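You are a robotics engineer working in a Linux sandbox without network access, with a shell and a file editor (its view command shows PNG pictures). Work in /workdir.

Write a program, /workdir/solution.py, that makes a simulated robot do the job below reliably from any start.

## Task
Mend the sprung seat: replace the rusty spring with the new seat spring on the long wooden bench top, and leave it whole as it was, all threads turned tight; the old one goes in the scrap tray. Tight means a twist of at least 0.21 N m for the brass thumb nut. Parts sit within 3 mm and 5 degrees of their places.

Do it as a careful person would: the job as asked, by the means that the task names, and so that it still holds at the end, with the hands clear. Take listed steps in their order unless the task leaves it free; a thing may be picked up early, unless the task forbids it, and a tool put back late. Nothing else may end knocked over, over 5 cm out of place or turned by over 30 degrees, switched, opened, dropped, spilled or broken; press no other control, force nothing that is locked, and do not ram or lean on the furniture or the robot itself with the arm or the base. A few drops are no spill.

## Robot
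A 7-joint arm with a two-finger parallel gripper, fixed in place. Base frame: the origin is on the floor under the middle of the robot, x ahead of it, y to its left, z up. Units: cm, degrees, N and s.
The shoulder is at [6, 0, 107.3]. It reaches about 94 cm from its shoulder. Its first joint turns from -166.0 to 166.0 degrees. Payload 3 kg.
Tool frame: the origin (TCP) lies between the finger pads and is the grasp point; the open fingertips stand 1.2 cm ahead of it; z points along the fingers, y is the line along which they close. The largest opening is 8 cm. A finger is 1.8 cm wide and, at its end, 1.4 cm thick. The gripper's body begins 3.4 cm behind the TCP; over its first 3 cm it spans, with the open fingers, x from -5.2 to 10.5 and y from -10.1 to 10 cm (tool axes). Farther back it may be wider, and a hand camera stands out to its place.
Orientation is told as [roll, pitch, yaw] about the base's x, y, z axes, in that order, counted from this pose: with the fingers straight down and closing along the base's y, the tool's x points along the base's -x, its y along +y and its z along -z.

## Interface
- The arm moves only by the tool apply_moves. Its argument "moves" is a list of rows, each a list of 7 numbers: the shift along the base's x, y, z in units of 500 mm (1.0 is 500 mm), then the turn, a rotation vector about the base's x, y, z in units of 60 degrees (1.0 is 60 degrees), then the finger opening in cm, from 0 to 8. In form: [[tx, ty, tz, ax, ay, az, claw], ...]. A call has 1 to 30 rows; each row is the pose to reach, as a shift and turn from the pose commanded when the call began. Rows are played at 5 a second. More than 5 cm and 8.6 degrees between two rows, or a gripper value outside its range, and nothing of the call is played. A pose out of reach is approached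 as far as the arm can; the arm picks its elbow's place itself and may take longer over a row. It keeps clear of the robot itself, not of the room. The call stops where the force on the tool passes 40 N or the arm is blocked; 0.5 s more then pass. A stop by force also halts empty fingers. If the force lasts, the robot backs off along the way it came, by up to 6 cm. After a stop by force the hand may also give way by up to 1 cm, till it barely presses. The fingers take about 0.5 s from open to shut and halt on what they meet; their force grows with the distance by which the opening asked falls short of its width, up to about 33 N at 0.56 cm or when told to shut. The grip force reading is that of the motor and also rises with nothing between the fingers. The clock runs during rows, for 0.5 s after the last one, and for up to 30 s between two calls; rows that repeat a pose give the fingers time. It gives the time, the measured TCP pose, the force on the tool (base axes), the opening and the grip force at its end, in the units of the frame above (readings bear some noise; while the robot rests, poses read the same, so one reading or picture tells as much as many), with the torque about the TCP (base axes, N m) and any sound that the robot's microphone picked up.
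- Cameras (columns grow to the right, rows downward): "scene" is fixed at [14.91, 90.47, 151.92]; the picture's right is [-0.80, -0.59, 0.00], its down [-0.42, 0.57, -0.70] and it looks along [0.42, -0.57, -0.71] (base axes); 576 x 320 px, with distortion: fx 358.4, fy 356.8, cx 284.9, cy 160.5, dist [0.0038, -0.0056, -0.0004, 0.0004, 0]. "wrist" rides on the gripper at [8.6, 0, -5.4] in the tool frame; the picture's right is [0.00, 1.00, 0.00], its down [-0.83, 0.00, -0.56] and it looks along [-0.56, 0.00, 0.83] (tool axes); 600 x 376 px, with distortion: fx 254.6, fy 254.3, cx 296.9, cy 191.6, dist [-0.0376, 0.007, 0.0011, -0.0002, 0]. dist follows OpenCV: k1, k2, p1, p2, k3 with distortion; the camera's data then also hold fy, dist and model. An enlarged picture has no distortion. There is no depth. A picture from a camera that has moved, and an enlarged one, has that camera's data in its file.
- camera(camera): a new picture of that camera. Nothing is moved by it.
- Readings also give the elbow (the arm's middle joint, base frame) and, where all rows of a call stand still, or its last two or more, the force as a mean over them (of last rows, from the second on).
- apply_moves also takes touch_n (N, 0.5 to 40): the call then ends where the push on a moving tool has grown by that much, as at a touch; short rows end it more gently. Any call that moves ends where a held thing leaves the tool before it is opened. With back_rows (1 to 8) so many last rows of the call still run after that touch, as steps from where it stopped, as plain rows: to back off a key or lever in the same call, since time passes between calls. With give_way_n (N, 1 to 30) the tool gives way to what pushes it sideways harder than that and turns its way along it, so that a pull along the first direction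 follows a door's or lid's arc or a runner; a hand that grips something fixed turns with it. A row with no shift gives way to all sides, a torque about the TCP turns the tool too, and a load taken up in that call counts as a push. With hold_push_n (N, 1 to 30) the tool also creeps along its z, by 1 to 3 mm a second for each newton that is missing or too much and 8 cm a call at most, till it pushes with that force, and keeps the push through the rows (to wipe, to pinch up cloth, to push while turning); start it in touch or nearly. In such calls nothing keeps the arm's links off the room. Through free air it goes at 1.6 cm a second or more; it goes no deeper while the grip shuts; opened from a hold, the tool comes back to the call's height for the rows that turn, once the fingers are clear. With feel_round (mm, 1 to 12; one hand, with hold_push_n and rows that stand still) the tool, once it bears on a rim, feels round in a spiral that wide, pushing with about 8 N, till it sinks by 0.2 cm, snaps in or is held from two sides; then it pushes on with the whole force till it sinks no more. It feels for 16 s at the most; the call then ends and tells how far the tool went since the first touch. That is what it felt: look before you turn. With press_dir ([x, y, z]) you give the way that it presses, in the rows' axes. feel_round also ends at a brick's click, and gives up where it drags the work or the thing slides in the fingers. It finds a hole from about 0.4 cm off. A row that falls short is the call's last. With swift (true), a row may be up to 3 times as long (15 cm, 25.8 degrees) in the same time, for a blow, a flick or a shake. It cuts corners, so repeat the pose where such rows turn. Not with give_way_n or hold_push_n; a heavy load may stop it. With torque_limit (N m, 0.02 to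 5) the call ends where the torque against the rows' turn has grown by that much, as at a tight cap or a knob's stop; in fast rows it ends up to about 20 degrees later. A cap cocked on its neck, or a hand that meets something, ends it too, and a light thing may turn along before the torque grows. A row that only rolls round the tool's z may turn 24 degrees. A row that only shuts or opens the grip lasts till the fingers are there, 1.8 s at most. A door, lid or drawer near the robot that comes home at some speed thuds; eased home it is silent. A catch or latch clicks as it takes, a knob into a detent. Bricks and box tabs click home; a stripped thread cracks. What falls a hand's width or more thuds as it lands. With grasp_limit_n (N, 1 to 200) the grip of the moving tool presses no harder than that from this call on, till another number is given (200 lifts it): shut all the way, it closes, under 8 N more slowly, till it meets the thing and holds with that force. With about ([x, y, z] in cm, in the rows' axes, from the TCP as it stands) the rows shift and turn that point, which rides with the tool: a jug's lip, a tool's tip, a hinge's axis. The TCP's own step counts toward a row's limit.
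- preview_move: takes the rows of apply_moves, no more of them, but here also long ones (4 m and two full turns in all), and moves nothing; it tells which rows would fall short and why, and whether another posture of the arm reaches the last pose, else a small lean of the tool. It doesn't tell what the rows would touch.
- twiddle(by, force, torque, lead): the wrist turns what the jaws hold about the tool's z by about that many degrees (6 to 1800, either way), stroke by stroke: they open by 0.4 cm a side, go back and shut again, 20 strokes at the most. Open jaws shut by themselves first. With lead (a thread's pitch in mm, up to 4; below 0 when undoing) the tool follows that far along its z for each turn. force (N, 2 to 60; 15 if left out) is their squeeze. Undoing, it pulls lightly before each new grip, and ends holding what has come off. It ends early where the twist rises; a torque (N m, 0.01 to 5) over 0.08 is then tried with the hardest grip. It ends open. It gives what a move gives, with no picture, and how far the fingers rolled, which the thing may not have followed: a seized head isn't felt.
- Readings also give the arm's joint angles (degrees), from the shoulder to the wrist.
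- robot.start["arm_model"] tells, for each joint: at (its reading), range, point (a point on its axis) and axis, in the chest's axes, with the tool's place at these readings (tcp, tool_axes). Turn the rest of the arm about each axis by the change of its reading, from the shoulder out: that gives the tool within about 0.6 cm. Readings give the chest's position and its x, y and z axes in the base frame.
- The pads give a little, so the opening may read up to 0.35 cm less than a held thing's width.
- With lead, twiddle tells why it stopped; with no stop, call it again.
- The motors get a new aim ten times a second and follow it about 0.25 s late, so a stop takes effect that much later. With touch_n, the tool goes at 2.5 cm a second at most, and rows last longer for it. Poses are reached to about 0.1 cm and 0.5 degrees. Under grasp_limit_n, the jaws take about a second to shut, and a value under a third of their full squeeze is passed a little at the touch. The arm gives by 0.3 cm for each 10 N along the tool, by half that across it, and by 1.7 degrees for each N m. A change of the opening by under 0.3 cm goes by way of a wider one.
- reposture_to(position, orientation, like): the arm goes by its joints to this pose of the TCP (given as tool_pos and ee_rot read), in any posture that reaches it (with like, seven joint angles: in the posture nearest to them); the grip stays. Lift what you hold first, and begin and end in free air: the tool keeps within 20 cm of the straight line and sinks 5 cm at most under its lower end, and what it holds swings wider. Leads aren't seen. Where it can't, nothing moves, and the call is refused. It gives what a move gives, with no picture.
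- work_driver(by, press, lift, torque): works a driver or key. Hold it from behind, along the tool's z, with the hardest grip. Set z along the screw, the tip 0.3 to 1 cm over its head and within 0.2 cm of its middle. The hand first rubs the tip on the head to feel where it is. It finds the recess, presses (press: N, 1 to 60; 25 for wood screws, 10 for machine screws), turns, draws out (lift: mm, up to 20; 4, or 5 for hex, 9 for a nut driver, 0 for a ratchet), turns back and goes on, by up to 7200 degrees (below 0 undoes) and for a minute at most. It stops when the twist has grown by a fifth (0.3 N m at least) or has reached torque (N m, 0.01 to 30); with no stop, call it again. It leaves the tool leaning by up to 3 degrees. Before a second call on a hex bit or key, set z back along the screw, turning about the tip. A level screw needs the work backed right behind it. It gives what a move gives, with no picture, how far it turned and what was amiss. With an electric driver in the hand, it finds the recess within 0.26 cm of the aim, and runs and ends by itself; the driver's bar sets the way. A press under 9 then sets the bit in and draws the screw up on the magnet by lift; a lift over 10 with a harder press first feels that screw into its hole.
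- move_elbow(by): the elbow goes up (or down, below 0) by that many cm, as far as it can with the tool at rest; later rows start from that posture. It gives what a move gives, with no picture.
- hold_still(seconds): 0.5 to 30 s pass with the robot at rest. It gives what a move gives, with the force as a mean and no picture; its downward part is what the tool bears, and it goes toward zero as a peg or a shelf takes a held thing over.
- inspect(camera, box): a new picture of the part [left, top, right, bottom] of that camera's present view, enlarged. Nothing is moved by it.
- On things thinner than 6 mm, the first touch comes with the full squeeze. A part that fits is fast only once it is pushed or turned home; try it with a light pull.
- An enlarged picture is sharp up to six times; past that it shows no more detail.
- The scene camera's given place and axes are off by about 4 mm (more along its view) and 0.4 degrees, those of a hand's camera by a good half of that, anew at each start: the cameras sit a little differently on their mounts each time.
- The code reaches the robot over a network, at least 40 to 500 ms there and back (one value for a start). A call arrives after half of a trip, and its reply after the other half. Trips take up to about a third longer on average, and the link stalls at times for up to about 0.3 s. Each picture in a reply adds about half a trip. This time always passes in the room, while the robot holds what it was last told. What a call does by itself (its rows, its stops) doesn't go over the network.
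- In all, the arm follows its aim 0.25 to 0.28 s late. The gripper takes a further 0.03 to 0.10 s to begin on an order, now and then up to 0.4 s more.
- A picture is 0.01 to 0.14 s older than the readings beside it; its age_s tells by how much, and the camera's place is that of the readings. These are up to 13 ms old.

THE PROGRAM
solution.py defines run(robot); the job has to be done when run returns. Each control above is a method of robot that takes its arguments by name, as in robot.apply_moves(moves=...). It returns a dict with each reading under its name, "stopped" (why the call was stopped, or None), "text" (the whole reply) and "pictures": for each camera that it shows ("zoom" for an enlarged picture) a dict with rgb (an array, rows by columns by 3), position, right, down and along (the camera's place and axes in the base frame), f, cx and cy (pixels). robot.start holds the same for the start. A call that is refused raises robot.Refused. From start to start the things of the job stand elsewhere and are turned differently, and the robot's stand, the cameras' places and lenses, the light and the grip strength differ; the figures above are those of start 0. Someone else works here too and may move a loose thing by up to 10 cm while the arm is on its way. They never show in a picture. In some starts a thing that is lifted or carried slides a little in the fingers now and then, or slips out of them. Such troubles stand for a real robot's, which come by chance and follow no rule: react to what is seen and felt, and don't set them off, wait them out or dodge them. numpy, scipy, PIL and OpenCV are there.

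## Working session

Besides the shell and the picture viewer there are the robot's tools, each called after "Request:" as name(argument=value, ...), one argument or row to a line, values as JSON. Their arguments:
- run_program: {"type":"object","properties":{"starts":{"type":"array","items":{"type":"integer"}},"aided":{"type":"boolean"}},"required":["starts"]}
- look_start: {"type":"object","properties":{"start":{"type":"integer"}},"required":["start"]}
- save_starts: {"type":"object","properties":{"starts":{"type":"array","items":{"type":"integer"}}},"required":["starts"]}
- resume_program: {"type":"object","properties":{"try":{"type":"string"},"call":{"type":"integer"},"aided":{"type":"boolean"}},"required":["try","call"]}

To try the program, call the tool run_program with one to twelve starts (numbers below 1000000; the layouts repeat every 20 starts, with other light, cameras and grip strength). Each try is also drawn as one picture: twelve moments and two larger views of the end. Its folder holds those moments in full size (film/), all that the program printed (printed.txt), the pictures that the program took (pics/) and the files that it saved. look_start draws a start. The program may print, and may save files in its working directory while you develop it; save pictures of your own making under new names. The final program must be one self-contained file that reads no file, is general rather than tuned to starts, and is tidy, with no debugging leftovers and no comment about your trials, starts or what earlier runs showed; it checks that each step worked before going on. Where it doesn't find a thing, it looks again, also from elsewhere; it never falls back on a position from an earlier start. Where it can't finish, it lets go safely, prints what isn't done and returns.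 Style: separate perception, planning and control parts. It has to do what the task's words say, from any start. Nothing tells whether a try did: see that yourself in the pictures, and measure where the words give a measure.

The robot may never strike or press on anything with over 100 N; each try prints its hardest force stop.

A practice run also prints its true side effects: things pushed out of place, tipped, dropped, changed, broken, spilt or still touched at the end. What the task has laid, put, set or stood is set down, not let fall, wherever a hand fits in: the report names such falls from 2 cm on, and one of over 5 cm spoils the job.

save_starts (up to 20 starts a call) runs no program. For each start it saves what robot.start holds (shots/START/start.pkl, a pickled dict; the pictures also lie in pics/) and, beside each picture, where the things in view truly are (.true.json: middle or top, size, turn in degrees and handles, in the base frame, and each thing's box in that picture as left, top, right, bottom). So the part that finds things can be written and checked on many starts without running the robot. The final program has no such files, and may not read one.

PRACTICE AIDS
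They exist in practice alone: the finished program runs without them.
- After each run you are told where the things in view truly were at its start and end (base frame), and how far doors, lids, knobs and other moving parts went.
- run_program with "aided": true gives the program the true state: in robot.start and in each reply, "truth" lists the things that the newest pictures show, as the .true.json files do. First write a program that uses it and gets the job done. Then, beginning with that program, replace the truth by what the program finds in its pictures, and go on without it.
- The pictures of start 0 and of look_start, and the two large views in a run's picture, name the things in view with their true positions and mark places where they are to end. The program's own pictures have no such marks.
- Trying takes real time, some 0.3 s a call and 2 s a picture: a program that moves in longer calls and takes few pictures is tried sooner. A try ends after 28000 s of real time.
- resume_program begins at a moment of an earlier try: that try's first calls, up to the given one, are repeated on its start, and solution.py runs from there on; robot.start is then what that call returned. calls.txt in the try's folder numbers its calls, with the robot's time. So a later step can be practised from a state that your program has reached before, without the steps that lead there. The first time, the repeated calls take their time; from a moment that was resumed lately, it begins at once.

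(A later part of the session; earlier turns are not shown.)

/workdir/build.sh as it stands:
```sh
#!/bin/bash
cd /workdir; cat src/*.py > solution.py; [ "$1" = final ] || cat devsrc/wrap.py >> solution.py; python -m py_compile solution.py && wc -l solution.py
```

```bash
cd /workdir && sed -n 1130,1440p solution.py
```

```text
        """Turns the tool about its own axis, anticlockwise seen from above, while the TCP goes to a place."""
        whole = np.append(place - self.aim.p, -self.aim.axis * degrees)
        count = int(abs(degrees) / pace) + 1
        return self.play([whole * min(row / count, 1) for row in range(1, count + 2)], **options)

    def unwind(self):
        """Turns the wrist back, higher up, if it is a whole turn off the posture that the plans count on."""
        off = self.reading["joint angles"][6] - posture(self.aim.p, self.aim.R)[0][6]
        if abs(off) > 180:
            self.play([np.eye(6)[2] * 2.5 * row for row in range(1, 5)])
            self.roll(360 * np.sign(off), self.aim.p, 22)

    def open(self, opening):
        self.gripped, self.claw = None, opening
        self.play([np.zeros(6)])

    def grip(self, width):
        self.claw = 0.0
        self.play([np.zeros(6)] * 2)
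        if abs(self.opening - width) > 0.45:
            raise Mishap(f"the fingers shut to {self.opening:.1f} cm, not to {width:.1f} cm")
        self.gripped = self.opening


# ======================================================================================
# Looking about: where the things are
# ======================================================================================

SURE = 0.53         # the likeness from which a thing counts as seen
LIKELY = 0.42       # from which it is worth a closer look, or counts as still lying where it fell
FAINT = 0.25        # from which it is worth a closer look after a fall, or will do where it is hard to see


class Lookout:
    """Takes the hand camera round, and keeps what is known of the bench."""

    def __init__(self, arm):
        self.arm = arm
        self.mount = arm.tool.inverse() @ camera_pose(arm.robot.start["pictures"]["wrist"])
        self.wood = self.terrain = self.seat = None
        self.things = []

    def others(self, thing):
        return [other for other in self.things if other is not thing]

    def ground(self, without=None, margin=1.0, overlook=0.0):
        return self.terrain.ground(self.others(without), margin, overlook)

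    def support(self, thing):
        """The ground on which a thing may rest: the bench, and the bigger things."""
        bigger = [other for other in self.things if other.kind.length > thing.kind.length]
        return self.terrain.ground(bigger, overlook=np.inf)

    def on_seat(self, x, level):
        return self.seat.pose @ Pose((x, 0, level))

    def view(self):
        return View(self.arm.picture(), self.arm.tool, self.arm.opening, self.mount, self.wood)

    def go(self, tool):
        """Takes the empty hand to a pose, well over everything on the way."""
        path = route(self.ground(margin=1.5), self.arm.aim, tool, hand_points(self.arm.claw), 2.5)
        self.arm.travel([*path, stance(tool)], BRISK)

    def look_at(self, target, distance, side=0.0, lean=0.0):
        """A view of a target, as a list: empty where the arm can't get one."""
        tool = viewpoint(self.ground(margin=1.5), self.mount, target, distance, side, lean)
        if tool is None:
            return []
        self.go(tool)
        return [self.view()]

    def sweep(self):
        """Views from high up, across all that the arm reaches."""
        for away, side in product((42, 58), (15, 45, -15, 75, -45)):
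            tool = aimed(SHOULDER + turn(Z * side) @ X * away + Z * 6, side)
            here = stance(self.arm.aim)
            self.arm.travel([here + np.eye(6)[2] * max(0, tool.p[2] - here[2]), stance(tool)], BRISK)
            yield self.view()

    def survey(self):
        """Finds the seat, learns from it how the camera sits on the hand, and maps the bench."""
        self.arm.open(8.0)
        for first in self.sweep():
            pose = spot_seat(first)
            if pose is not None:
                break
        else:
            raise Failure("the seat wasn't found")
        pose = Pose(pose.p, turn(Z * wrap(pose.yaw, bearing(pose.p) - 90, 180)))
        self.wood, self.seat = first.wood, Thing(SEAT, pose)
        self.bar = Thing(BAR, self.on_seat(0, BAR_LEVEL))
        self.things = [self.seat, self.bar]
        self.terrain = Terrain(pose.p, pose.p[2] - BOARD_LEVEL)
        views = []
        for distance, side, lean in ((30, 0, 0), (21, -20, 20), (21, -75, 0), (20, -15, 0), (21, 60, 0), (24, 150, 0)):
            views += self.look_at(pose(Z * 3), distance, side, lean)
        self.mount, self.seat.pose = fit_mount(views, self.mount, whole_seat_edges, pose)
        self.mount, pose = fit_mount(views, self.mount, whole_seat_edges, self.seat.pose, self.feel_board_height())
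        if backing(views, whole_seat_edges, pose) < 0.55:
            raise Mishap("the views of the seat don't agree")
        self.seat.pose, self.bar.pose = pose, pose @ Pose(Z * BAR_LEVEL)
        self.nuts = [Thing(NUT, self.on_seat(x, NUT_LEVEL)) for x in (-STUD_X, STUD_X)]
        self.rusty = Thing(RUSTY_SPRING, pose)
        self.things += [*self.nuts, self.rusty]
        self.terrain = Terrain(pose.p, pose.p[2] - BOARD_LEVEL)
        for x in (-26, 26):
            views += self.look_at(pose((x, -6, -BOARD_LEVEL)), 40)
        for view in views:
            self.terrain.carve(view)
        self.terrain.explain(self.seat)
        self.spring, self.tray = (self.discover(kind, views[-2:]) for kind in (NEW_SPRING, TRAY))

    def feel_board_height(self):
        """The height of the seat's board, from touching the bar with the fingertips on both sides of a nut."""
        arm, seat = self.arm, self.seat.pose
        tool = aimed(seat((-STUD_X, 0, NUT_LEVEL + FINGERTIP)), seat.yaw + 90)
        arm.claw = NUT.width + OPEN_BY
        self.go(tool.shifted(Z * APPROACH))
        if not arm.feel_to(tool.shifted(Z), SLOW) or arm.feel_to(tool.shifted(-Z), CREEP):
            raise Mishap("the bar isn't felt where it is seen")
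        height = arm.tool.p[2] - FINGERTIP - NUT_LEVEL
        arm.move(tool.shifted(Z * APPROACH), STEADY)
        arm.claw = 8.0
        return height

    def discover(self, kind, views):
        thing = Thing(kind, self.seat.pose)
        if not self.pursue(thing, views, 55):
            self.hunt(thing, fallen=False)
        self.things.append(thing)
        self.terrain.explain(thing)
        return thing

    def sifted(self, view, thing, place):
        """A view of a place without the known things that stand in front of it, or that look like the thing."""
        def in_front(block):
            nearest = np.linalg.norm(block - view.camera.p, axis=1).min()
            return block[:, 2].max() > place[2] + 1 and nearest < np.linalg.norm(place - view.camera.p) - 3
        blocks = [(other.kind.colour[:2] == thing.kind.colour[:2], other.pose(block)) for other in self.others(thing)
                  for block in other.kind.solids if other.kind not in (SEAT, TRAY)]
        if thing.kind is not SEAT:
            blocks += [(thing.kind in (NEW_SPRING, BAR), self.seat.pose(post)) for post in SEAT_POSTS]
        return view.without(block for alike, block in blocks if alike or in_front(block))

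    def homes(self, thing):
        """The free places on the seat where a thing of its kind slips over a stud or the boss."""
        places = {NUT: [(x, NUT_LEVEL + THREAD_LENGTH) for x in (-STUD_X, STUD_X)], BAR: [(0, BAR_LEVEL)],
                  NEW_SPRING: [(0, 0)], RUSTY_SPRING: [(0, 0)]}.get(thing.kind, [])
        poses = [self.on_seat(*place) for place in places]
        return [pose for pose in poses if all(spacing(other.pose.p, pose.p) > 1 for other in self.others(thing)
                                              if other.kind.body is thing.kind.body)]

    def landing(self, thing, pose):
        """Where a thing most likely comes to rest when it is let go at a pose."""
        homes = [home for home in self.homes(thing) if spacing(home.p, pose.p) < 0.7]
        return homes[0] if homes else resting(thing.kind, pose, self.support(thing))

    def confirm(self, thing, views, pose=None, needed=None):
        """Whether views show a thing at or very near a pose (else its last); notes where exactly."""
        if not views:
            return False
        pose = pose or thing.pose
        views = [self.sifted(view, thing, pose(thing.kind.middle)) for view in views]
        fit = refine(views, thing.kind, pose)
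        needed = needed or (LIKELY if fit.tilt > 10 and len(views) == 1 else SURE)
        seen = likeness(views, thing.kind, fit) > needed
        if seen:
            thing.pose, thing.fallen = nearest_twin(thing.kind, fit, thing.pose), False
        return seen

    def candidates(self, thing, view, near, radius, fallen):
        """The poses at which a view may show a thing, each with its likeness."""
        kind = thing.kind
        poses = search(self.sifted(view, thing, near), kind, self.support(thing), near, radius, fallen)
        return [(likeness([self.sifted(view, thing, pose(kind.middle))], kind, pose), pose)
                for pose in poses + self.homes(thing)]

    def best_pose(self, thing, views, guess, fallen):
        """The pose near a guess that fits several views best; one in which it rests counts for more."""
        kind, place = thing.kind, guess(thing.kind.middle)
        sifted = [self.sifted(view, thing, place) for view in views]
        free = tumbled(sifted, kind, place) if fallen else []
        level = [guess] + [resting(kind, pose, self.support(thing)) for pose in free]
        level += [pose for view in views for _, pose in self.candidates(thing, view, place, 3, fallen)]
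        rated = [(pose, 0) for pose in free] + [(refine(sifted, kind, pose), 0.08) for pose in level]
        return max(rated, key=lambda entry: likeness(sifted, kind, entry[0]) + entry[1])[0]

    def pursue(self, thing, views, radius, fallen=False):
        """Searches views for a thing, and looks from three sides at what may be it."""
        kind = thing.kind
        found = [entry for view in views for entry in self.candidates(thing, view, thing.middle, radius, fallen)]
        for score, guess in sorted(found, key=lambda entry: -entry[0])[:3]:
            if score > (FAINT if fallen else LIKELY):
                place = guess(kind.middle)
                closer = [view for side in (-75, 75, 0) for view in self.look_at(place, self.near(kind), side)]
                if len(closer) > 1 and self.confirm(thing, closer, self.best_pose(thing, closer, guess, fallen)):
                    return True
        return False

    def hunt(self, thing, fallen):
        """Searches round a thing's last place from several sides, then the whole bench."""
        last = at_height(thing.middle, self.terrain.bench + 3)
        for distance, side in ((30, 0), (30, 80), (32, -80), (34, 160)):
            if self.pursue(thing, self.look_at(last, distance, side), 22, fallen):
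                return
        if not any(self.pursue(thing, [view], 65, fallen) for view in self.sweep()):
            raise Failure(f"the {thing.kind.name} wasn't found")

    @staticmethod
    def near(kind):
        """The distance for a close look."""
        return 16 + 0.3 * kind.length

    def locate(self, thing):
        """Finds a loose thing, which may have been moved or have fallen."""
        if thing.fallen or not self.confirm(thing, self.look_at(thing.middle, self.near(thing.kind))):
            self.hunt(thing, fallen=thing is not self.tray)

    def seat_in_place(self, view):
        views = [view.without(thing.pose(block) for thing in self.others(self.seat) for block in thing.kind.solids)]
        pose = self.seat.pose
        fit = refine(views, SEAT, pose)
        unmoved = spacing(fit.p, pose.p) < 0.25 and abs(wrap(fit.yaw - pose.yaw)) < 1
        return unmoved and backing(views, board_edges, fit) > 0.45

    def locate_seat(self):
        """Makes sure of the seat's place; what stands on it moves with it."""
        before = self.seat.pose
        views = self.look_at(before(Z * 3), 24)
        if views and self.seat_in_place(views[0]):
            return
        riders = [thing for thing in self.others(self.seat)
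                  if np.all(np.abs(before.inverse()(thing.middle)[:2]) < (15, 10))]
        if not self.confirm(self.seat, views):
            self.hunt(self.seat, fallen=False)
        views = [view for side in (-60, 0, 60) for view in self.look_at(self.seat.pose(Z * 3), 22, side)]
        self.seat.pose = refine(views, SEAT, self.seat.pose)
        for thing in riders:
            thing.pose = self.seat.pose @ before.inverse() @ thing.pose


# ======================================================================================
# The job
# ======================================================================================

ATTEMPTS = 10
CLEARANCE = 1.6         # under a carried thing, which may slide down in the fingers
STROKE = 280.0          # degrees that the wrist turns a nut in one grip
SEATED_TWIST = 0.15     # the twist at which a nut has met the bar
TIGHT_TWIST = 0.25      # the 0.21 N m that count as tight, and the sensor's noise
FIRM_TWIST = 0.31       # the twist to stop at, if the fingers don't slip before


class Hand:
    """Picks things up, carries them and sets them down."""

    def __init__(self, arm, lookout):
        self.arm, self.lookout = arm, lookout
        self.thing = None       # what is held,
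        self.held = None        # its pose in the tool frame,
        self.first = None       # the same when it was gripped, and what the camera made of it then,
        self.seen = None        # and what the camera makes of it now, if it finds it
        self.blocked = []       # things as they were held where something lay under them
        self.unseen = []        # places at which a thing wasn't recognised on the way in to it

    def pick_up(self, thing):
        arm, lookout, kind = self.arm, self.lookout, thing.kind
        lookout.locate(thing)
        for margin, overlook in ((1.0, 0), (0.5, 0), (0, 0), (0, 3)):
            ways = grips(thing, lookout.ground(thing, margin, overlook))
            if ways:
                break
        else:
            raise Mishap("there is no room to grip it")
        tool, held = ways[0]
        arm.claw = kind.width_in(held) + OPEN_BY
        planned = thing.pose = tool @ held
        lookout.go(tool.shifted(-APPROACH * tool.axis))
        hard_to_see = planned.tilt > 10 or any(spacing(place, planned.p) < 0.3 for place in self.unseen)
        seen = lookout.confirm(thing, [lookout.view()], needed=FAINT if hard_to_see else SURE)
        if not seen or spacing(thing.pose.p, planned.p) > 0.6:
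            self.unseen.append(planned.p)
            raise Mishap("it isn't seen where it was")
        tool = tool.shifted(thing.pose.p - planned.p)
        if not arm.feel_to(tool, SLOW):
            raise Mishap("the hand met something on its way in")
        arm.grip(kind.width_in(held))
        self.take(thing)

    def take(self, thing):
        """Notes how a thing sits in the fingers, while it still rests on its support."""
        view = self.lookout.view()
        self.thing = thing
        self.held = view.tool.inverse() @ refine([view], thing.kind, thing.pose, spans=(8, 5, 3, 2))
        self.seen, backed = see_in_hand(view, thing.kind, self.held)
        self.first = (self.held, self.seen, backed)

    def check_grip(self):
        """Notes any slide of the thing in the fingers."""
        view, kind = self.lookout.view(), self.thing.kind
        held, first, clearly = self.first
        seen, backed = see_in_hand(view, kind, self.seen or first, tilts=(0,))
        if backed < 0.8 * clearly:
            self.arm.rest()
            seen, backed = see_in_hand(view, kind, self.seen or first, tilts=np.arange(-42, 43, 6))
        self.seen = seen if backed > 0.35 else None
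        if self.seen:
            self.held = slide(view, kind, first, seen) @ held

    def way_to(self, tool, clearance):
```

```bash
cd /workdir && sed -n 1440,1711p solution.py
```

```text
    def way_to(self, tool, clearance):
        kind, ground = self.thing.kind, self.lookout.ground(self.thing)
        return route(ground, self.arm.aim, tool, hand_points(self.arm.opening), clearance, self.held(kind.bulk))

    def carry(self, tool):
        """Lifts the held thing and takes it, low and feeling its way, to just over a tool pose."""
        if not self.arm.feel_to(tool_pose(self.way_to(tool, CLEARANCE)[0]), SLOW, TUG):
            raise Mishap("it doesn't come up")
        for higher in (0, 1.5, 3, 5):
            self.check_grip()
            if self.arm.follow(self.way_to(tool, CLEARANCE + higher), STEADY, touch_n=BRUSH):
                return
        raise Mishap("it met something on the way")

    def height_over(self, goal):
        """How far the held thing's lowest point is over where it will be at its goal."""
        pose, kind = self.arm.tool @ self.held, self.thing.kind
        return pose.p[2] - kind.depth(pose.R) - goal.p[2] + kind.depth(goal.R)

    def lower(self, goal):
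        """Lowers the held thing till it bears. Tells how high over its goal it is."""
        arm = self.arm
        if arm.feel_to(arm.aim.shifted(-Z * (self.height_over(goal) + 0.8)), CREEP):
            raise Mishap("it met nothing where it was to be set down")
        self.check_grip()
        return self.height_over(goal)

    def let_go(self):
        """Opens the fingers and draws the hand back."""
        arm = self.arm
        if self.thing is not None:
            thing, self.thing = self.thing, None
            thing.pose, thing.fallen = self.lookout.landing(thing, arm.tool @ self.held), True
            arm.open(thing.kind.width_in(self.held) + OPEN_BY)
        elif arm.claw == 0:
            arm.open(min(8.0, arm.opening + OPEN_BY))
        arm.move(arm.aim.shifted(-APPROACH * arm.aim.axis), STEADY)

    def set_down(self, goal, tool):
        """Sets the held thing down on level ground, and checks that it stands there."""
        thing = self.thing
        self.carry(tool)
        self.check_grip()
        if self.lower(goal) > (0.6 if goal.tilt < 10 else 1.2):
            self.blocked.append(Thing(thing.kind, goal))
            raise Mishap("it bears on something")
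        self.let_go()
        if goal.tilt > 10 or not self.lookout.confirm(thing, [self.lookout.view()]):
            self.lookout.locate(thing)

    def park(self):
        """Sets the held thing down on the bare bench."""
        lookout, thing = self.lookout, self.thing
        room = lookout.terrain.room(lookout.others(thing) + self.blocked)
        spots = parking_spots(thing.kind, room, lookout.terrain.bench, self.arm.tool, lookout.seat.pose)
        self.set_down(*parking(thing.kind, self.held, spots, lookout.ground(thing), self.arm.aim))

    def fit(self, goal, rim_height):
        """Puts the held thing onto its studs or boss. False where the grip doesn't allow it."""
        arm, lookout, thing = self.arm, self.lookout, self.thing
        ground = lookout.ground(thing)
        tool = placing(thing.kind, self.held, goal, ground, arm.aim)
        if tool is None or tool.tilt < 155:
            return False
        self.carry(tool)
        for _ in range(4):
            self.check_grip()
            tool = placing(thing.kind, self.held, goal, ground, arm.aim)
            if tool is None or not self.seen:
                return False
            arm.settle(tool.shifted(Z * (rim_height + 0.5)))
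            high = self.lower(goal)
            if high > 0.35:
                arm.feel_for_hole()
                self.check_grip()
                high = self.height_over(goal)
            if abs(high) < 0.35 and spacing((arm.tool @ self.held).p, goal.p) < 0.5:
                self.let_go()
                thing.pose, thing.fallen = goal, False
                return True
            arm.move(arm.aim.shifted(Z * (rim_height + 0.7 - high)), SLOW)
        return False


class Job:
    def __init__(self, robot):
        self.arm = Arm(robot)
        self.lookout = Lookout(self.arm)
        self.hand = Hand(self.arm, self.lookout)

    def steps(self):
        lookout = self.lookout
        return [
            ("find the parts", lookout.survey),
            ("take the first nut off", lambda: self.take_off(lookout.nuts[0], -STUD_X)),
            ("take the second nut off", lambda: self.take_off(lookout.nuts[1], STUD_X)),
            ("lift the bar off", lambda: self.put_aside(lookout.bar)),
            ("put the rusty spring in the scrap tray", self.scrap),
            ("fit the new spring", lambda: self.put_on(lookout.spring, 0, 0, BOSS_TOP)),
            ("put the bar back", lambda: self.put_on(lookout.bar, 0, BAR_LEVEL, STUD_TOP - BAR_LEVEL)),
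            ("screw the first nut on", lambda: self.screw_on(lookout.nuts[0], -STUD_X)),
            ("screw the second nut on", lambda: self.screw_on(lookout.nuts[1], STUD_X)),
            ("tighten the first nut", lambda: self.tighten(-STUD_X)),
            ("tighten the second nut", lambda: self.tighten(STUD_X)),
            ("check the work", self.check),
        ]

    def do(self, name, step):
        for _ in range(ATTEMPTS):
            try:
                for thing in [thing for thing in self.lookout.things if thing.fallen]:
                    self.lookout.locate(thing)
                return step()
            except Mishap as mishap:
                print(f"{name}: {mishap}")
                self.recover()
        raise Failure("it went wrong again and again")

    def recover(self):
        """Gets the hand empty and clear, setting down what it still holds."""
        if self.hand.thing is not None and self.arm.gripped:
            with suppress(Mishap):
                self.hand.park()
                return
        with suppress(Mishap):
            if self.hand.thing is not None and self.arm.gripped:
                self.arm.feel_to(self.arm.aim.shifted(-Z * 20), SLOW)
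        with suppress(Mishap):
            self.hand.let_go()
            self.arm.unwind()

    def put_aside(self, thing):
        """Takes a thing off the seat, unless it lies on the bench already."""
        if self.hand.thing is not thing:
            self.lookout.locate(thing)
            if thing.pose.p[2] < self.lookout.terrain.bench + 0.3 and thing.pose.tilt < 10:
                return
            self.hand.pick_up(thing)
        self.hand.park()
        if thing.pose.tilt > 10:
            raise Mishap("it doesn't stand upright")

    def put_on(self, thing, x, level, rim_height):
        lookout = self.lookout
        lookout.locate_seat()
        self.hand.pick_up(thing)
        if not self.hand.fit(lookout.on_seat(x, level), rim_height):
            raise Mishap("it can't be put on from this grip")
        lookout.locate_seat()
        lookout.locate(thing)
        if np.linalg.norm(thing.pose.p - lookout.on_seat(x, level).p) > 0.28 or thing.pose.tilt > 4:
            raise Mishap("it doesn't sit in its place")

    def scrap(self):
        lookout, hand, rusty = self.lookout, self.hand, self.lookout.rusty
        if self.scrapped():
            return
        hand.pick_up(rusty)
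        goal = lookout.tray.pose @ Pose(Z * TRAY_FLOOR)
        tool = placing(rusty.kind, hand.held, goal, lookout.ground(rusty), self.arm.aim)
        if tool is None:
            raise Mishap("it can't be set in the tray from this grip")
        hand.set_down(goal, tool)
        if not self.scrapped():
            raise Mishap("it isn't in the tray")

    def scrapped(self):
        lookout = self.lookout
        lookout.locate(lookout.tray)
        lookout.locate(lookout.rusty)
        return np.all(np.abs(lookout.tray.pose.inverse()(lookout.rusty.middle)) < (5, 4, 3.5))

    def grip_nut(self, x, risen, roll, arrive=False):
        """Takes a fresh grip on the nut of a stud, with the wrist at a roll."""
        arm = self.arm
        place = self.lookout.on_seat(x, NUT_LEVEL + risen + NUT.grip).p
        yaw = bearing(place) + roll
        if arrive:
            arm.claw = NUT.width + OPEN_BY
            self.lookout.go(aimed(place + Z * APPROACH, 0))
            if not arm.feel_to(aimed(place, 0), SLOW):
                raise Mishap("the hand met something on its way to the nut")
        else:
            arm.open(NUT.width + 1.3)
        if not arm.roll(yaw - stance(arm.aim)[5], place, 22):
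            raise Mishap("the open hand doesn't turn round the nut")
        if spacing(arm.tool.p, place) > 0.08:
            arm.settle(aimed(place, yaw))
        arm.grip(NUT.width)
        return place

    def take_off(self, nut, x):
        """Unscrews a nut, if it is still on its stud, and puts it aside."""
        arm, lookout = self.arm, self.lookout
        lookout.locate_seat()
        if spacing(nut.pose.p, lookout.on_seat(x, 0).p) < 0.5:
            for stroke in range(15):
                risen = min(nut.pose.p[2] - lookout.on_seat(x, NUT_LEVEL).p[2], THREAD_LENGTH)
                loose = risen > THREAD_LENGTH - 0.01
                if loose and self.comes_off(nut, x, arrive=stroke == 0):
                    break
                place = self.grip_nut(x, risen, ROLL_RANGE[0] + 5, arrive=stroke == 0 and not loose)
                rise = min(STROKE / 360 * THREAD_PITCH, THREAD_LENGTH - risen)
                arm.roll(STROKE, place + Z * rise, 22)
                nut.pose = lookout.on_seat(x, NUT_LEVEL + risen + rise)
            else:
                raise Failure("the nut doesn't come off")
        self.put_aside(nut)

    def comes_off(self, nut, x, arrive):
        """Tries the nut with a light pull, and keeps it in hand if it is free."""
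        arm = self.arm
        self.grip_nut(x, THREAD_LENGTH, -bearing(nut.pose.p), arrive)
        self.hand.take(nut)
        if arm.feel_to(arm.aim.shifted(Z * 0.6), CREEP):
            return True
        self.hand.thing = None
        return False

    def screw_on(self, nut, x):
        arm, lookout = self.arm, self.lookout
        lookout.locate_seat()
        if spacing(nut.pose.p, lookout.on_seat(x, 0).p) > 0.5:
            self.put_on(nut, x, NUT_LEVEL + THREAD_LENGTH, STUD_TOP - NUT_LEVEL - THREAD_LENGTH)
        for stroke in range(14):
            risen = max(nut.pose.p[2] - lookout.on_seat(x, NUT_LEVEL).p[2], 0)
            place = self.grip_nut(x, risen, ROLL_RANGE[1] - 5, arrive=stroke == 0)
            sink = min(STROKE / 360 * THREAD_PITCH, risen)
            nut.pose = lookout.on_seat(x, NUT_LEVEL + risen - sink)
            pace = 22 if risen > 2 * THREAD_PITCH else 10
            if not arm.roll(-STROKE, place - Z * sink, pace, torque_limit=SEATED_TWIST):
                break
        self.hand.let_go()
        views = [view for side in (-50, 30) for view in lookout.look_at(nut.middle, 16, side, 15)]
        nut.pose = fit_pose(views, nut_edges, nut.pose, (0.1, 0.1, 0.5, 0, 0, 0))
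        if nut.pose.p[2] > lookout.on_seat(x, NUT_LEVEL).p[2] + 0.15:
            raise Mishap("the nut isn't down on the bar")

    def tighten(self, x):
        """Turns a nut in small steps till it stands the twist with the wrist at rest."""
        arm = self.arm
        self.lookout.locate_seat()
        for stroke in range(6):
            place, twists = self.grip_nut(x, 0, 20, arrive=stroke == 0), []
            while len(twists) < 16 and max(twists, default=0) < FIRM_TWIST:
                arm.roll(-3, place, 3)
                twists.append(arm.twist)
            if max(twists) > TIGHT_TWIST:
                return self.hand.let_go()
        raise Mishap("the nut doesn't get tight")

    def check(self):
        lookout = self.lookout
        self.scrap()
        lookout.locate_seat()
        views = lookout.look_at(lookout.seat.pose(Z * 3), 30)
        if backing(views, whole_seat_edges, lookout.seat.pose) < 0.5:
            raise Failure("the seat doesn't look whole")


def run(robot):
    job = Job(robot)
    steps = job.steps()
    for done, (name, step) in enumerate(steps):
        try:
            job.do(name, step)
        except Exception as failure:
            with suppress(Exception):
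                job.recover()
            print(f"Stopped: {failure}. Not done: {'; '.join(name for name, _ in steps[done:])}.")
            return
    print("The seat is mended.")
```

```bash
cd /workdir && sed -i 's/^ATTEMPTS = 10$/ATTEMPTS = 14/' src/h_job.py && ./build.sh final && grep -n '^ATTEMPTS' solution.py && grep -c -E '_log|truth|open\(.*["'"'"']' solution.py; cp solution.py tmp/solution_041.py; rm -rf tmp/src_041; cp -r src tmp/src_041
```

```text
1711 solution.py
1376:ATTEMPTS = 14
0
```

Request:
run_program(
  starts=[810016,810137,810258,810379,810480,810501,810622,810743,810864,810985,811006,811127],
)

```text
start 810016: the program ran to its end; ended at 1032 s after 446 calls; force stops 0; side effects: none; picture: runs/041_start810016/film.png
truly, at the start (base frame, cm): sprung seat middle [60.3, 34.8, 80.4], turned -89.0 degrees; seat spring middle [60.1, 43.3, 82.1], turned -89.0 degrees; seat spring middle [57.0, 67.2, 76.5], turned 50.0 degrees; seat spring middle [60.5, 26.3, 82.1], turned -89.0 degrees; mounting bar middle [60.3, 34.8, 86.2], turned -89.0 degrees; brass thumb nut middle [60.1, 43.3, 86.0], turned -89.0 degrees; brass thumb nut middle [60.5, 26.3, 86.0], turned -89.0 degrees; rusty spring middle [60.3, 34.8, 82.1], turned -89.0 degrees; scrap tray top [53.8, 6.6, 74.4], turned -91.0 degrees; large bobbin middle [52.7, -18.5, 76.1], turned -90.0 degrees; tension nut middle [58.5, -18.5, 75.6], turned -90.0 degrees; bobbin case middle [52.7, -25.3, 76.2], turned -90.0 degrees; scrap tray middle [53.8, 6.6, 75.2], turned -91.0 degrees; parts block middle [59.7, -21.8, 74.8], turned -90.0 degrees; bay cover plate middle [65.9, -19.3, 75.5], turned -90.0 degrees; reel collar middle [66.3, -26.0, 75.4], turned -90.0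 degrees
truly, at the end (base frame, cm): sprung seat middle [60.2, 34.8, 80.4], turned -89.0 degrees; seat spring middle [60.1, 43.3, 82.1], turned -89.0 degrees; seat spring middle [60.3, 34.8, 82.1], turned -8.0 degrees; seat spring middle [60.4, 26.3, 82.1], turned -89.0 degrees; mounting bar middle [60.3, 34.8, 86.2], turned -89.0 degrees; brass thumb nut middle [60.0, 43.3, 86.0], turned -42.0 degrees; brass thumb nut middle [60.4, 26.3, 86.0], turned -28.0 degrees; rusty spring middle [53.8, 6.5, 76.9], turned -111.0 degrees; scrap tray top [53.8, 6.6, 74.4], turned -91.0 degrees; tension spring middle [39.7, 41.5, 74.9], turned -103.0 degrees; scrap tray middle [53.8, 6.6, 75.2], turned -91.0 degrees; leaflet middle [85.5, 46.6, 87.3], turned -92.0 degrees
take the second nut off: it slipped out of the fingers
The seat is mended.

start 810137: the program ran to its end; ended at 986 s after 487 calls; force stops 0; side effects: none; picture: runs/041_start810137/film.png
truly, at the start (base frame, cm): sprung seat middle [64.3, 39.1, 80.4], turned -102.0 degrees; seat spring middle [66.1, 47.4, 82.1], turned -102.0 degrees; seat spring middle [65.1, 65.1, 76.5], turned -145.0 degrees; seat spring middle [62.6, 30.8, 82.1], turned -102.0 degrees; mounting bar middle [64.3, 39.1, 86.2], turned -102.0 degrees; brass thumb nut middle [66.1, 47.4, 86.0], turned -102.0 degrees; brass thumb nut middle [62.6, 30.8, 86.0], turned -102.0 degrees; rusty spring middle [64.3, 39.1, 82.1], turned -102.0 degrees; scrap tray top [51.0, 11.1, 74.4], turned -79.0 degrees; tension spring middle [44.7, 46.5, 74.9], turned -103.0 degrees; scrap tray middle [51.0, 11.1, 75.2], turned -79.0 degrees
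truly, at the end (base frame, cm): sprung seat middle [64.3, 39.1, 80.4], turned -102.0 degrees; seat spring middle [66.0, 47.4, 82.1], turned -102.0 degrees; seat spring middle [64.4, 39.2, 82.1], turned 109.0 degrees; seat spring middle [62.6, 30.8, 82.1], turned -102.0 degrees; mounting bar middle [64.4, 39.1, 86.2], turned -102.0 degrees; brass thumb nut middle [66.0, 47.4, 86.0], turned -48.0 degrees; brass thumb nut middle [62.6, 30.7, 86.0], turned -52.0 degrees; rusty spring middle [50.9, 11.1, 76.9], turned -120.0 degrees; scrap tray top [51.0, 11.1, 74.4], turned -79.0 degrees; tension spring middle [44.7, 46.5, 74.9], turned -103.0 degrees; scrap tray middle [51.0, 11.1, 75.2], turned -79.0 degrees; leaflet middle [92.6, 48.4, 87.3], turned -89.0 degrees
fit the new spring: it can't be put on from this grip
The seat is mended.

start 810258: the program ran to its end; ended at 929 s after 466 calls; force stops 0; side effects: none; picture: runs/041_start810258/film.png
truly, at the start (base frame, cm): sprung seat middle [60.7, 15.7, 80.4], turned -94.0 degrees; seat spring middle [61.3, 24.2, 82.1], turned -94.0 degrees; seat spring middle [50.6, 43.4, 76.5], turned -76.0 degrees; seat spring middle [60.2, 7.2, 82.1], turned -94.0 degrees; mounting bar middle [60.7, 15.7, 86.2], turned -94.0 degrees; brass thumb nut middle [61.3, 24.2, 86.0], turned -94.0 degrees; brass thumb nut middle [60.2, 7.2, 86.0], turned -94.0 degrees; rusty spring middle [60.7, 15.7, 82.1], turned -94.0 degrees; scrap tray top [55.5, -10.7, 74.4], turned -103.0 degrees; scrap tray middle [55.5, -10.7, 75.2], turned -103.0 degrees; large bobbin middle [57.7, -38.5, 76.1], turned -90.0 degrees; tension nut middle [63.5, -38.5, 75.6], turned -90.0 degrees
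truly, at the end (base frame, cm): sprung seat middle [60.7, 15.7, 80.4], turned -94.0 degrees; seat spring middle [61.4, 24.2, 82.1], turned -94.0 degrees; seat spring middle [60.6, 15.6, 82.1], turned 23.0 degrees; seat spring middle [60.1, 7.2, 82.1], turned -94.0 degrees; mounting bar middle [60.8, 15.6, 86.2], turned -94.0 degrees; brass thumb nut middle [61.4, 24.2, 86.0], turned -41.0 degrees; brass thumb nut middle [60.1, 7.2, 86.0], turned -38.0 degrees; rusty spring middle [55.4, -10.8, 76.9], turned -133.0 degrees; scrap tray top [55.5, -10.7, 74.4], turned -103.0 degrees; tension spring middle [44.7, 21.5, 74.9], turned -103.0 degrees; scrap tray middle [55.5, -10.7, 75.2], turned -103.0 degrees; leaflet middle [88.0, 8.6, 87.3], turned -93.0 degrees
fit the new spring: it slipped out of the fingers
fit the new spring: it can't be put on from this grip
The seat is mended.

start 810379: the program ran to its end; ended at 805 s after 443 calls; force stops 0; side effects: none; picture: runs/041_start810379/film.png
truly, at the start (base frame, cm): sprung seat middle [65.4, 11.2, 80.4], turned -84.0 degrees; seat spring middle [64.5, 19.6, 82.1], turned -84.0 degrees; seat spring middle [63.6, 36.0, 76.5], turned 18.0 degrees; seat spring middle [66.4, 2.7, 82.1], turned -84.0 degrees; mounting bar middle [65.4, 11.2, 86.2], turned -84.0 degrees; brass thumb nut middle [64.5, 19.6, 86.0], turned -84.0 degrees; brass thumb nut middle [66.4, 2.7, 86.0], turned -84.0 degrees; rusty spring middle [65.4, 11.2, 82.1], turned -84.0 degrees; scrap tray top [59.7, -20.0, 74.4], turned -59.0 degrees; tension spring middle [44.7, 16.5, 74.9], turned -103.0 degrees; scrap tray middle [59.7, -20.0, 75.2], turned -59.0 degrees
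truly, at the end (base frame, cm): sprung seat middle [65.4, 11.2, 80.4], turned -83.0 degrees; seat spring middle [64.4, 19.6, 82.1], turned -83.0 degrees; seat spring middle [65.4, 11.1, 82.1], turned 15.0 degrees; seat spring middle [66.4, 2.8, 82.1], turned -83.0 degrees; mounting bar middle [65.4, 11.2, 86.2], turned -84.0 degrees; brass thumb nut middle [64.4, 19.6, 86.0], turned -24.0 degrees; brass thumb nut middle [66.4, 2.7, 86.0], turned -31.0 degrees; rusty spring middle [59.8, -20.0, 76.9], turned -59.0 degrees; scrap tray top [59.7, -20.1, 74.4], turned -59.0 degrees; tension spring middle [44.7, 16.5, 74.9], turned -103.0 degrees; leaflet middle [91.2, 2.7, 87.3], turned -94.0 degrees; scrap tray middle [59.7, -20.1, 75.2], turned -59.0 degrees
The seat is mended.

start 810480: the program ran to its end; ended at 842 s after 454 calls; force stops 0; side effects: none; picture: runs/041_start810480/film.png
truly, at the start (base frame, cm): sprung seat middle [67.6, 40.2, 80.4], turned -96.0 degrees; seat spring middle [68.4, 48.6, 82.1], turned -96.0 degrees; seat spring middle [48.7, 66.4, 76.5], turned 142.0 degrees; seat spring middle [66.7, 31.7, 82.1], turned -96.0 degrees; mounting bar middle [67.6, 40.2, 86.2], turned -96.0 degrees; brass thumb nut middle [68.4, 48.6, 86.0], turned -96.0 degrees; brass thumb nut middle [66.7, 31.7, 86.0], turned -96.0 degrees; rusty spring middle [67.6, 40.2, 82.1], turned -96.0 degrees; scrap tray top [57.7, 11.7, 74.4], turned -57.0 degrees; tension spring middle [44.7, 46.5, 74.9], turned -103.0 degrees
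truly, at the end (base frame, cm): sprung seat middle [67.5, 40.1, 80.4], turned -96.0 degrees; seat spring middle [68.4, 48.6, 82.1], turned -96.0 degrees; seat spring middle [67.6, 40.2, 82.1], turned 159.0 degrees; seat spring middle [66.6, 31.7, 82.1], turned -96.0 degrees; mounting bar middle [67.6, 40.1, 86.2], turned -96.0 degrees; brass thumb nut middle [68.4, 48.6, 86.0], turned -43.0 degrees; brass thumb nut middle [66.6, 31.7, 86.0], turned -40.0 degrees; rusty spring middle [57.7, 11.7, 76.9], turned -127.0 degrees; scrap tray top [57.7, 11.7, 74.4], turned -57.0 degrees; tension spring middle [44.7, 46.5, 74.9], turned -103.0 degrees; scrap tray middle [57.7, 11.7, 75.2], turned -57.0 degrees; leaflet middle [92.3, 39.1, 87.3], turned -90.0 degrees
The seat is mended.

start 810501: the program ran to its end; ended at 947 s after 488 calls; force stops 0; side effects: none; picture: runs/041_start810501/film.png
truly, at the start (base frame, cm): sprung seat middle [60.4, 9.5, 80.4], turned -86.0 degrees; seat spring middle [59.8, 17.9, 82.1], turned -86.0 degrees; seat spring middle [72.8, 35.9, 76.5], turned 115.0 degrees; seat spring middle [61.0, 1.0, 82.1], turned -86.0 degrees; mounting bar middle [60.4, 9.5, 86.2], turned -86.0 degrees; brass thumb nut middle [59.8, 17.9, 86.0], turned -86.0 degrees; brass thumb nut middle [61.0, 1.0, 86.0], turned -86.0 degrees; rusty spring middle [60.4, 9.5, 82.1], turned -86.0 degrees; scrap tray top [64.7, -19.3, 74.4], turned -58.0 degrees; tension spring middle [44.7, 16.5, 74.9], turned -103.0 degrees
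truly, at the end (base frame, cm): sprung seat middle [60.3, 9.4, 80.4], turned -86.0 degrees; seat spring middle [59.8, 17.9, 82.1], turned -86.0 degrees; seat spring middle [60.3, 9.5, 82.1], turned 117.0 degrees; seat spring middle [60.9, 1.0, 82.1], turned -86.0 degrees; mounting bar middle [60.4, 9.5, 86.2], turned -86.0 degrees; brass thumb nut middle [59.8, 17.9, 86.0], turned 26.0 degrees; brass thumb nut middle [60.9, 1.0, 86.0], turned -26.0 degrees; rusty spring middle [64.7, -19.4, 76.9], turned -58.0 degrees; scrap tray top [64.7, -19.3, 74.4], turned -58.0 degrees; tension spring middle [44.7, 16.5, 74.9], turned -103.0 degrees; scrap tray middle [64.7, -19.3, 75.2], turned -58.0 degrees; leaflet middle [88.8, 5.6, 87.3], turned -95.0 degrees
take the first nut off: it slipped out of the fingers
screw the second nut on: it isn't seen where it was
The seat is mended.

start 810622: the program ran to its end; ended at 995 s after 434 calls; force stops 0; side effects: none; picture: runs/041_start810622/film.png
truly, at the start (base frame, cm): sprung seat middle [63.2, 11.1, 80.4], turned -93.0 degrees; seat spring middle [63.6, 19.6, 82.1], turned -93.0 degrees; seat spring middle [64.3, 36.3, 76.5], turned 111.0 degrees; seat spring middle [62.8, 2.6, 82.1], turned -93.0 degrees; mounting bar middle [63.2, 11.1, 86.2], turned -93.0 degrees; brass thumb nut middle [63.6, 19.6, 86.0], turned -93.0 degrees; brass thumb nut middle [62.8, 2.6, 86.0], turned -93.0 degrees; rusty spring middle [63.2, 11.1, 82.1], turned -93.0 degrees; scrap tray top [69.7, -20.3, 74.4], turned -95.0 degrees; tension spring middle [44.7, 16.5, 74.9], turned -103.0 degrees
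truly, at the end (base frame, cm): sprung seat middle [63.1, 11.1, 80.4], turned -93.0 degrees; seat spring middle [63.6, 19.6, 82.1], turned -93.0 degrees; seat spring middle [63.1, 11.0, 82.1], turned 108.0 degrees; seat spring middle [62.7, 2.6, 82.1], turned -93.0 degrees; mounting bar middle [63.2, 11.1, 86.2], turned -93.0 degrees; brass thumb nut middle [63.6, 19.6, 86.0], turned -10.0 degrees; brass thumb nut middle [62.7, 2.6, 86.0], turned -42.0 degrees; rusty spring middle [69.7, -20.2, 76.9], turned -116.0 degrees; scrap tray top [69.7, -20.3, 74.4], turned -95.0 degrees; tension spring middle [44.7, 16.5, 74.9], turned -103.0 degrees; leaflet middle [92.1, 7.2, 87.3], turned -90.0 degrees; scrap tray middle [69.7, -20.3, 75.2], turned -95.0 degrees
screw the first nut on: it isn't seen where it was
The seat is mended.

start 810743: the program ran to its end; ended at 1034 s after 543 calls; force stops 0; side effects: none; picture: runs/041_start810743/film.png
truly, at the start (base frame, cm): sprung seat middle [59.5, 15.5, 80.4], turned -93.0 degrees; seat spring middle [59.9, 24.0, 82.1], turned -93.0 degrees; seat spring middle [50.6, 39.5, 76.5], turned 180.0 degrees; seat spring middle [59.1, 7.0, 82.1], turned -93.0 degrees; mounting bar middle [59.5, 15.5, 86.2], turned -93.0 degrees; brass thumb nut middle [59.9, 24.0, 86.0], turned -93.0 degrees; brass thumb nut middle [59.1, 7.0, 86.0], turned -93.0 degrees; rusty spring middle [59.5, 15.5, 82.1], turned -93.0 degrees; scrap tray top [55.3, -11.9, 74.4], turned -122.0 degrees; tension spring middle [39.7, 21.5, 74.9], turned -103.0 degrees
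truly, at the end (base frame, cm): sprung seat middle [59.5, 15.5, 80.4], turned -93.0 degrees; seat spring middle [59.9, 24.0, 82.1], turned -93.0 degrees; seat spring middle [59.6, 15.5, 82.1], turned 176.0 degrees; seat spring middle [59.1, 7.1, 82.1], turned -93.0 degrees; mounting bar middle [59.6, 15.6, 86.2], turned -93.0 degrees; brass thumb nut middle [59.9, 24.0, 86.0], turned -40.0 degrees; brass thumb nut middle [59.1, 7.0, 86.0], turned -83.0 degrees; rusty spring middle [55.4, -11.9, 76.9], turned -122.0 degrees; scrap tray top [55.4, -11.9, 74.4], turned -122.0 degrees; tension spring middle [39.7, 21.5, 74.9], turned -103.0 degrees; scrap tray middle [55.4, -11.9, 75.2], turned -122.0 degrees; leaflet middle [87.5, 19.6, 87.3], turned -92.0 degrees
take the second nut off: it slipped out of the fingers
screw the second nut on: it slipped out of the fingers
screw the second nut on: it can't be put on from this grip
screw the second nut on: it can't be put on from this grip
The seat is mended.

start 810864: the program ran to its end; ended at 861 s after 468 calls; force stops 0; side effects: none; picture: runs/041_start810864/film.png
truly, at the start (base frame, cm): sprung seat middle [57.4, 23.8, 80.4], turned -98.0 degrees; seat spring middle [58.6, 32.2, 82.1], turned -98.0 degrees; seat spring middle [58.4, 45.6, 76.5], turned -7.0 degrees; seat spring middle [56.2, 15.4, 82.1], turned -98.0 degrees; mounting bar middle [57.4, 23.8, 86.2], turned -98.0 degrees; brass thumb nut middle [58.6, 32.2, 86.0], turned -98.0 degrees; brass thumb nut middle [56.2, 15.4, 86.0], turned -98.0 degrees; rusty spring middle [57.4, 23.8, 82.1], turned -98.0 degrees; scrap tray top [65.5, -8.8, 74.4], turned -101.0 degrees; scrap tray middle [65.5, -8.8, 75.2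], turned -101.0 degrees; large bobbin middle [52.7, -33.5, 76.1], turned -90.0 degrees; tension nut middle [58.5, -33.5, 75.6], turned -90.0 degrees; leaflet middle [85.4, 17.8, 87.3], turned -86.0 degrees; bay cover plate middle [65.9, -34.3, 75.5], turned -90.0 degrees
truly, at the end (base frame, cm): sprung seat middle [57.4, 23.8, 80.4], turned -98.0 degrees; seat spring middle [58.6, 32.2, 82.1], turned -98.0 degrees; seat spring middle [57.4, 23.7, 82.1], turned -36.0 degrees; seat spring middle [56.2, 15.4, 82.1], turned -98.0 degrees; mounting bar middle [57.3, 23.9, 86.2], turned -98.0 degrees; brass thumb nut middle [58.6, 32.2, 86.0], turned -43.0 degrees; brass thumb nut middle [56.2, 15.4, 86.0], turned -34.0 degrees; rusty spring middle [65.5, -8.8, 76.9], turned -111.0 degrees; scrap tray top [65.5, -8.8, 74.4], turned -101.0 degrees; tension spring middle [39.7, 26.5, 74.9], turned -103.0 degrees; leaflet middle [85.4, 17.8, 87.3], turned -86.0 degrees; scrap tray middle [65.5, -8.8, 75.2], turned -101.0 degrees
put the bar back: it isn't seen where it was
The seat is mended.

start 810985: the program ran to its end; ended at 888 s after 445 calls; force stops 0; side effects: none; picture: runs/041_start810985/film.png
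truly, at the start (base frame, cm): sprung seat middle [60.6, 13.1, 80.4], turned -102.0 degrees; seat spring middle [62.4, 21.4, 82.1], turned -102.0 degrees; seat spring middle [65.8, 40.9, 76.5], turned 119.0 degrees; seat spring middle [58.8, 4.8, 82.1], turned -102.0 degrees; mounting bar middle [60.6, 13.1, 86.2], turned -102.0 degrees; brass thumb nut middle [62.4, 21.4, 86.0], turned -102.0 degrees; brass thumb nut middle [58.8, 4.8, 86.0], turned -102.0 degrees; rusty spring middle [60.6, 13.1, 82.1], turned -102.0 degrees; scrap tray top [65.0, -20.5, 74.4], turned -61.0 degrees; scrap tray middle [65.0, -20.5, 75.2], turned -61.0 degrees
truly, at the end (base frame, cm): sprung seat middle [60.6, 13.1, 80.4], turned -102.0 degrees; seat spring middle [62.4, 21.4, 82.1], turned -102.0 degrees; seat spring middle [60.6, 13.1, 82.1], turned 96.0 degrees; seat spring middle [58.8, 4.8, 82.1], turned -102.0 degrees; mounting bar middle [60.6, 13.1, 86.2], turned -102.0 degrees; brass thumb nut middle [62.4, 21.4, 86.0], turned -43.0 degrees; brass thumb nut middle [58.8, 4.8, 86.0], turned -52.0 degrees; rusty spring middle [65.0, -20.6, 76.9], turned -121.0 degrees; scrap tray top [65.0, -20.5, 74.4], turned -61.0 degrees; tension spring middle [39.7, 16.5, 74.9], turned -103.0 degrees; leaflet middle [87.4, 9.7, 87.3], turned -91.0 degrees; scrap tray middle [65.0, -20.5, 75.2], turned -61.0 degrees
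The seat is mended.

start 811006: the program ran to its end; ended at 910 s after 426 calls; force stops 0; side effects: none; picture: runs/041_start811006/film.png
truly, at the start (base frame, cm): sprung seat middle [61.1, 10.9, 80.4], turned -94.0 degrees; seat spring middle [61.6, 19.4, 82.1], turned -94.0 degrees; seat spring middle [62.2, 34.8, 76.5], turned 56.0 degrees; seat spring middle [60.5, 2.4, 82.1], turned -94.0 degrees; mounting bar middle [61.1, 10.9, 86.2], turned -94.0 degrees; brass thumb nut middle [61.6, 19.4, 86.0], turned -94.0 degrees; brass thumb nut middle [60.5, 2.4, 86.0], turned -94.0 degrees; rusty spring middle [61.1, 10.9, 82.1], turned -94.0 degrees; scrap tray top [51.6, -23.8, 74.4], turned -120.0 degrees; tension spring middle [44.7, 11.5, 74.9], turned -103.0 degrees
truly, at the end (base frame, cm): sprung seat middle [61.0, 10.9, 80.4], turned -93.0 degrees; seat spring middle [61.5, 19.4, 82.1], turned -93.0 degrees; seat spring middle [61.1, 11.0, 82.1], turned 53.0 degrees; seat spring middle [60.6, 2.5, 82.1], turned -93.0 degrees; mounting bar middle [61.1, 11.0, 86.2], turned -94.0 degrees; brass thumb nut middle [61.5, 19.4, 86.0], turned -40.0 degrees; brass thumb nut middle [60.6, 2.4, 86.0], turned -45.0 degrees; rusty spring middle [51.7, -23.8, 76.9], turned -120.0 degrees; scrap tray top [51.7, -23.8, 74.4], turned -120.0 degrees; tension spring middle [44.7, 11.5, 74.9], turned -103.0 degrees; leaflet middle [88.8, 7.2, 87.3], turned -91.0 degrees; scrap tray middle [51.7, -23.8, 75.2], turned -120.0 degrees
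The seat is mended.

start 811127: the program ran to its end; ended at 839 s after 427 calls; force stops 0; side effects: none; picture: runs/041_start811127/film.png
truly, at the start (base frame, cm): sprung seat middle [60.3, 15.7, 80.4], turned -96.0 degrees; seat spring middle [61.2, 24.1, 82.1], turned -96.0 degrees; seat spring middle [51.1, 45.2, 76.5], turned -18.0 degrees; seat spring middle [59.4, 7.2, 82.1], turned -96.0 degrees; mounting bar middle [60.3, 15.7, 86.2], turned -96.0 degrees; brass thumb nut middle [61.2, 24.1, 86.0], turned -96.0 degrees; brass thumb nut middle [59.4, 7.2, 86.0], turned -96.0 degrees; rusty spring middle [60.3, 15.7, 82.1], turned -96.0 degrees; scrap tray top [53.1, -13.3, 74.4], turned -95.0 degrees; tension spring middle [39.7, 21.5, 74.9], turned -103.0 degrees
truly, at the end (base frame, cm): sprung seat middle [60.3, 15.7, 80.4], turned -96.0 degrees; seat spring middle [61.1, 24.1, 82.1], turned -96.0 degrees; seat spring middle [60.2, 15.6, 82.1], turned 8.0 degrees; seat spring middle [59.4, 7.2, 82.1], turned -96.0 degrees; mounting bar middle [60.3, 15.7, 86.2], turned -96.0 degrees; brass thumb nut middle [61.1, 24.1, 86.0], turned -36.0 degrees; brass thumb nut middle [59.4, 7.2, 86.0], turned -46.0 degrees; rusty spring middle [53.1, -13.3, 76.9], turned -125.0 degrees; scrap tray top [53.1, -13.3, 74.4], turned -95.0 degrees; tension spring middle [39.7, 21.5, 74.9], turned -103.0 degrees; scrap tray middle [53.1, -13.3, 75.2], turned -95.0 degrees; leaflet middle [87.7, 12.6, 87.3], turned -92.0 degrees
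The seat is mended.
```

```bash
cd /workdir && python tmp/ends.py tmp/x.png 041; cat tmp/ends.py; ls runs/041_start810016; for d in runs/041_*; do tail -3 $d/calls.txt | cut -c1-200 | head -0; done
```

```text
import sys, glob
from PIL import Image, ImageDraw
dirs=sorted(d for p in sys.argv[2:] for d in glob.glob(f'runs/{p}_start*'))
W,H=320,200
im=Image.new('RGB',(W*6,H*((len(dirs)+5)//6)))
for i,d in enumerate(dirs):
    p=sorted(glob.glob(d+'/pics/*wrist*.png'))[-1]
    t=Image.open(p).convert('RGB'); w,h=t.size
    t=t.crop((w//2-180,h//2-125,w//2+180,h//2+100)).resize((W,H))
    ImageDraw.Draw(t).text((3,3),d.split('start')[1],fill='white')
    im.paste(t,(W*(i%6),H*(i//6)))
im.save(sys.argv[1])
calls.txt
film
film.png
pics
printed.txt
solution.py
```

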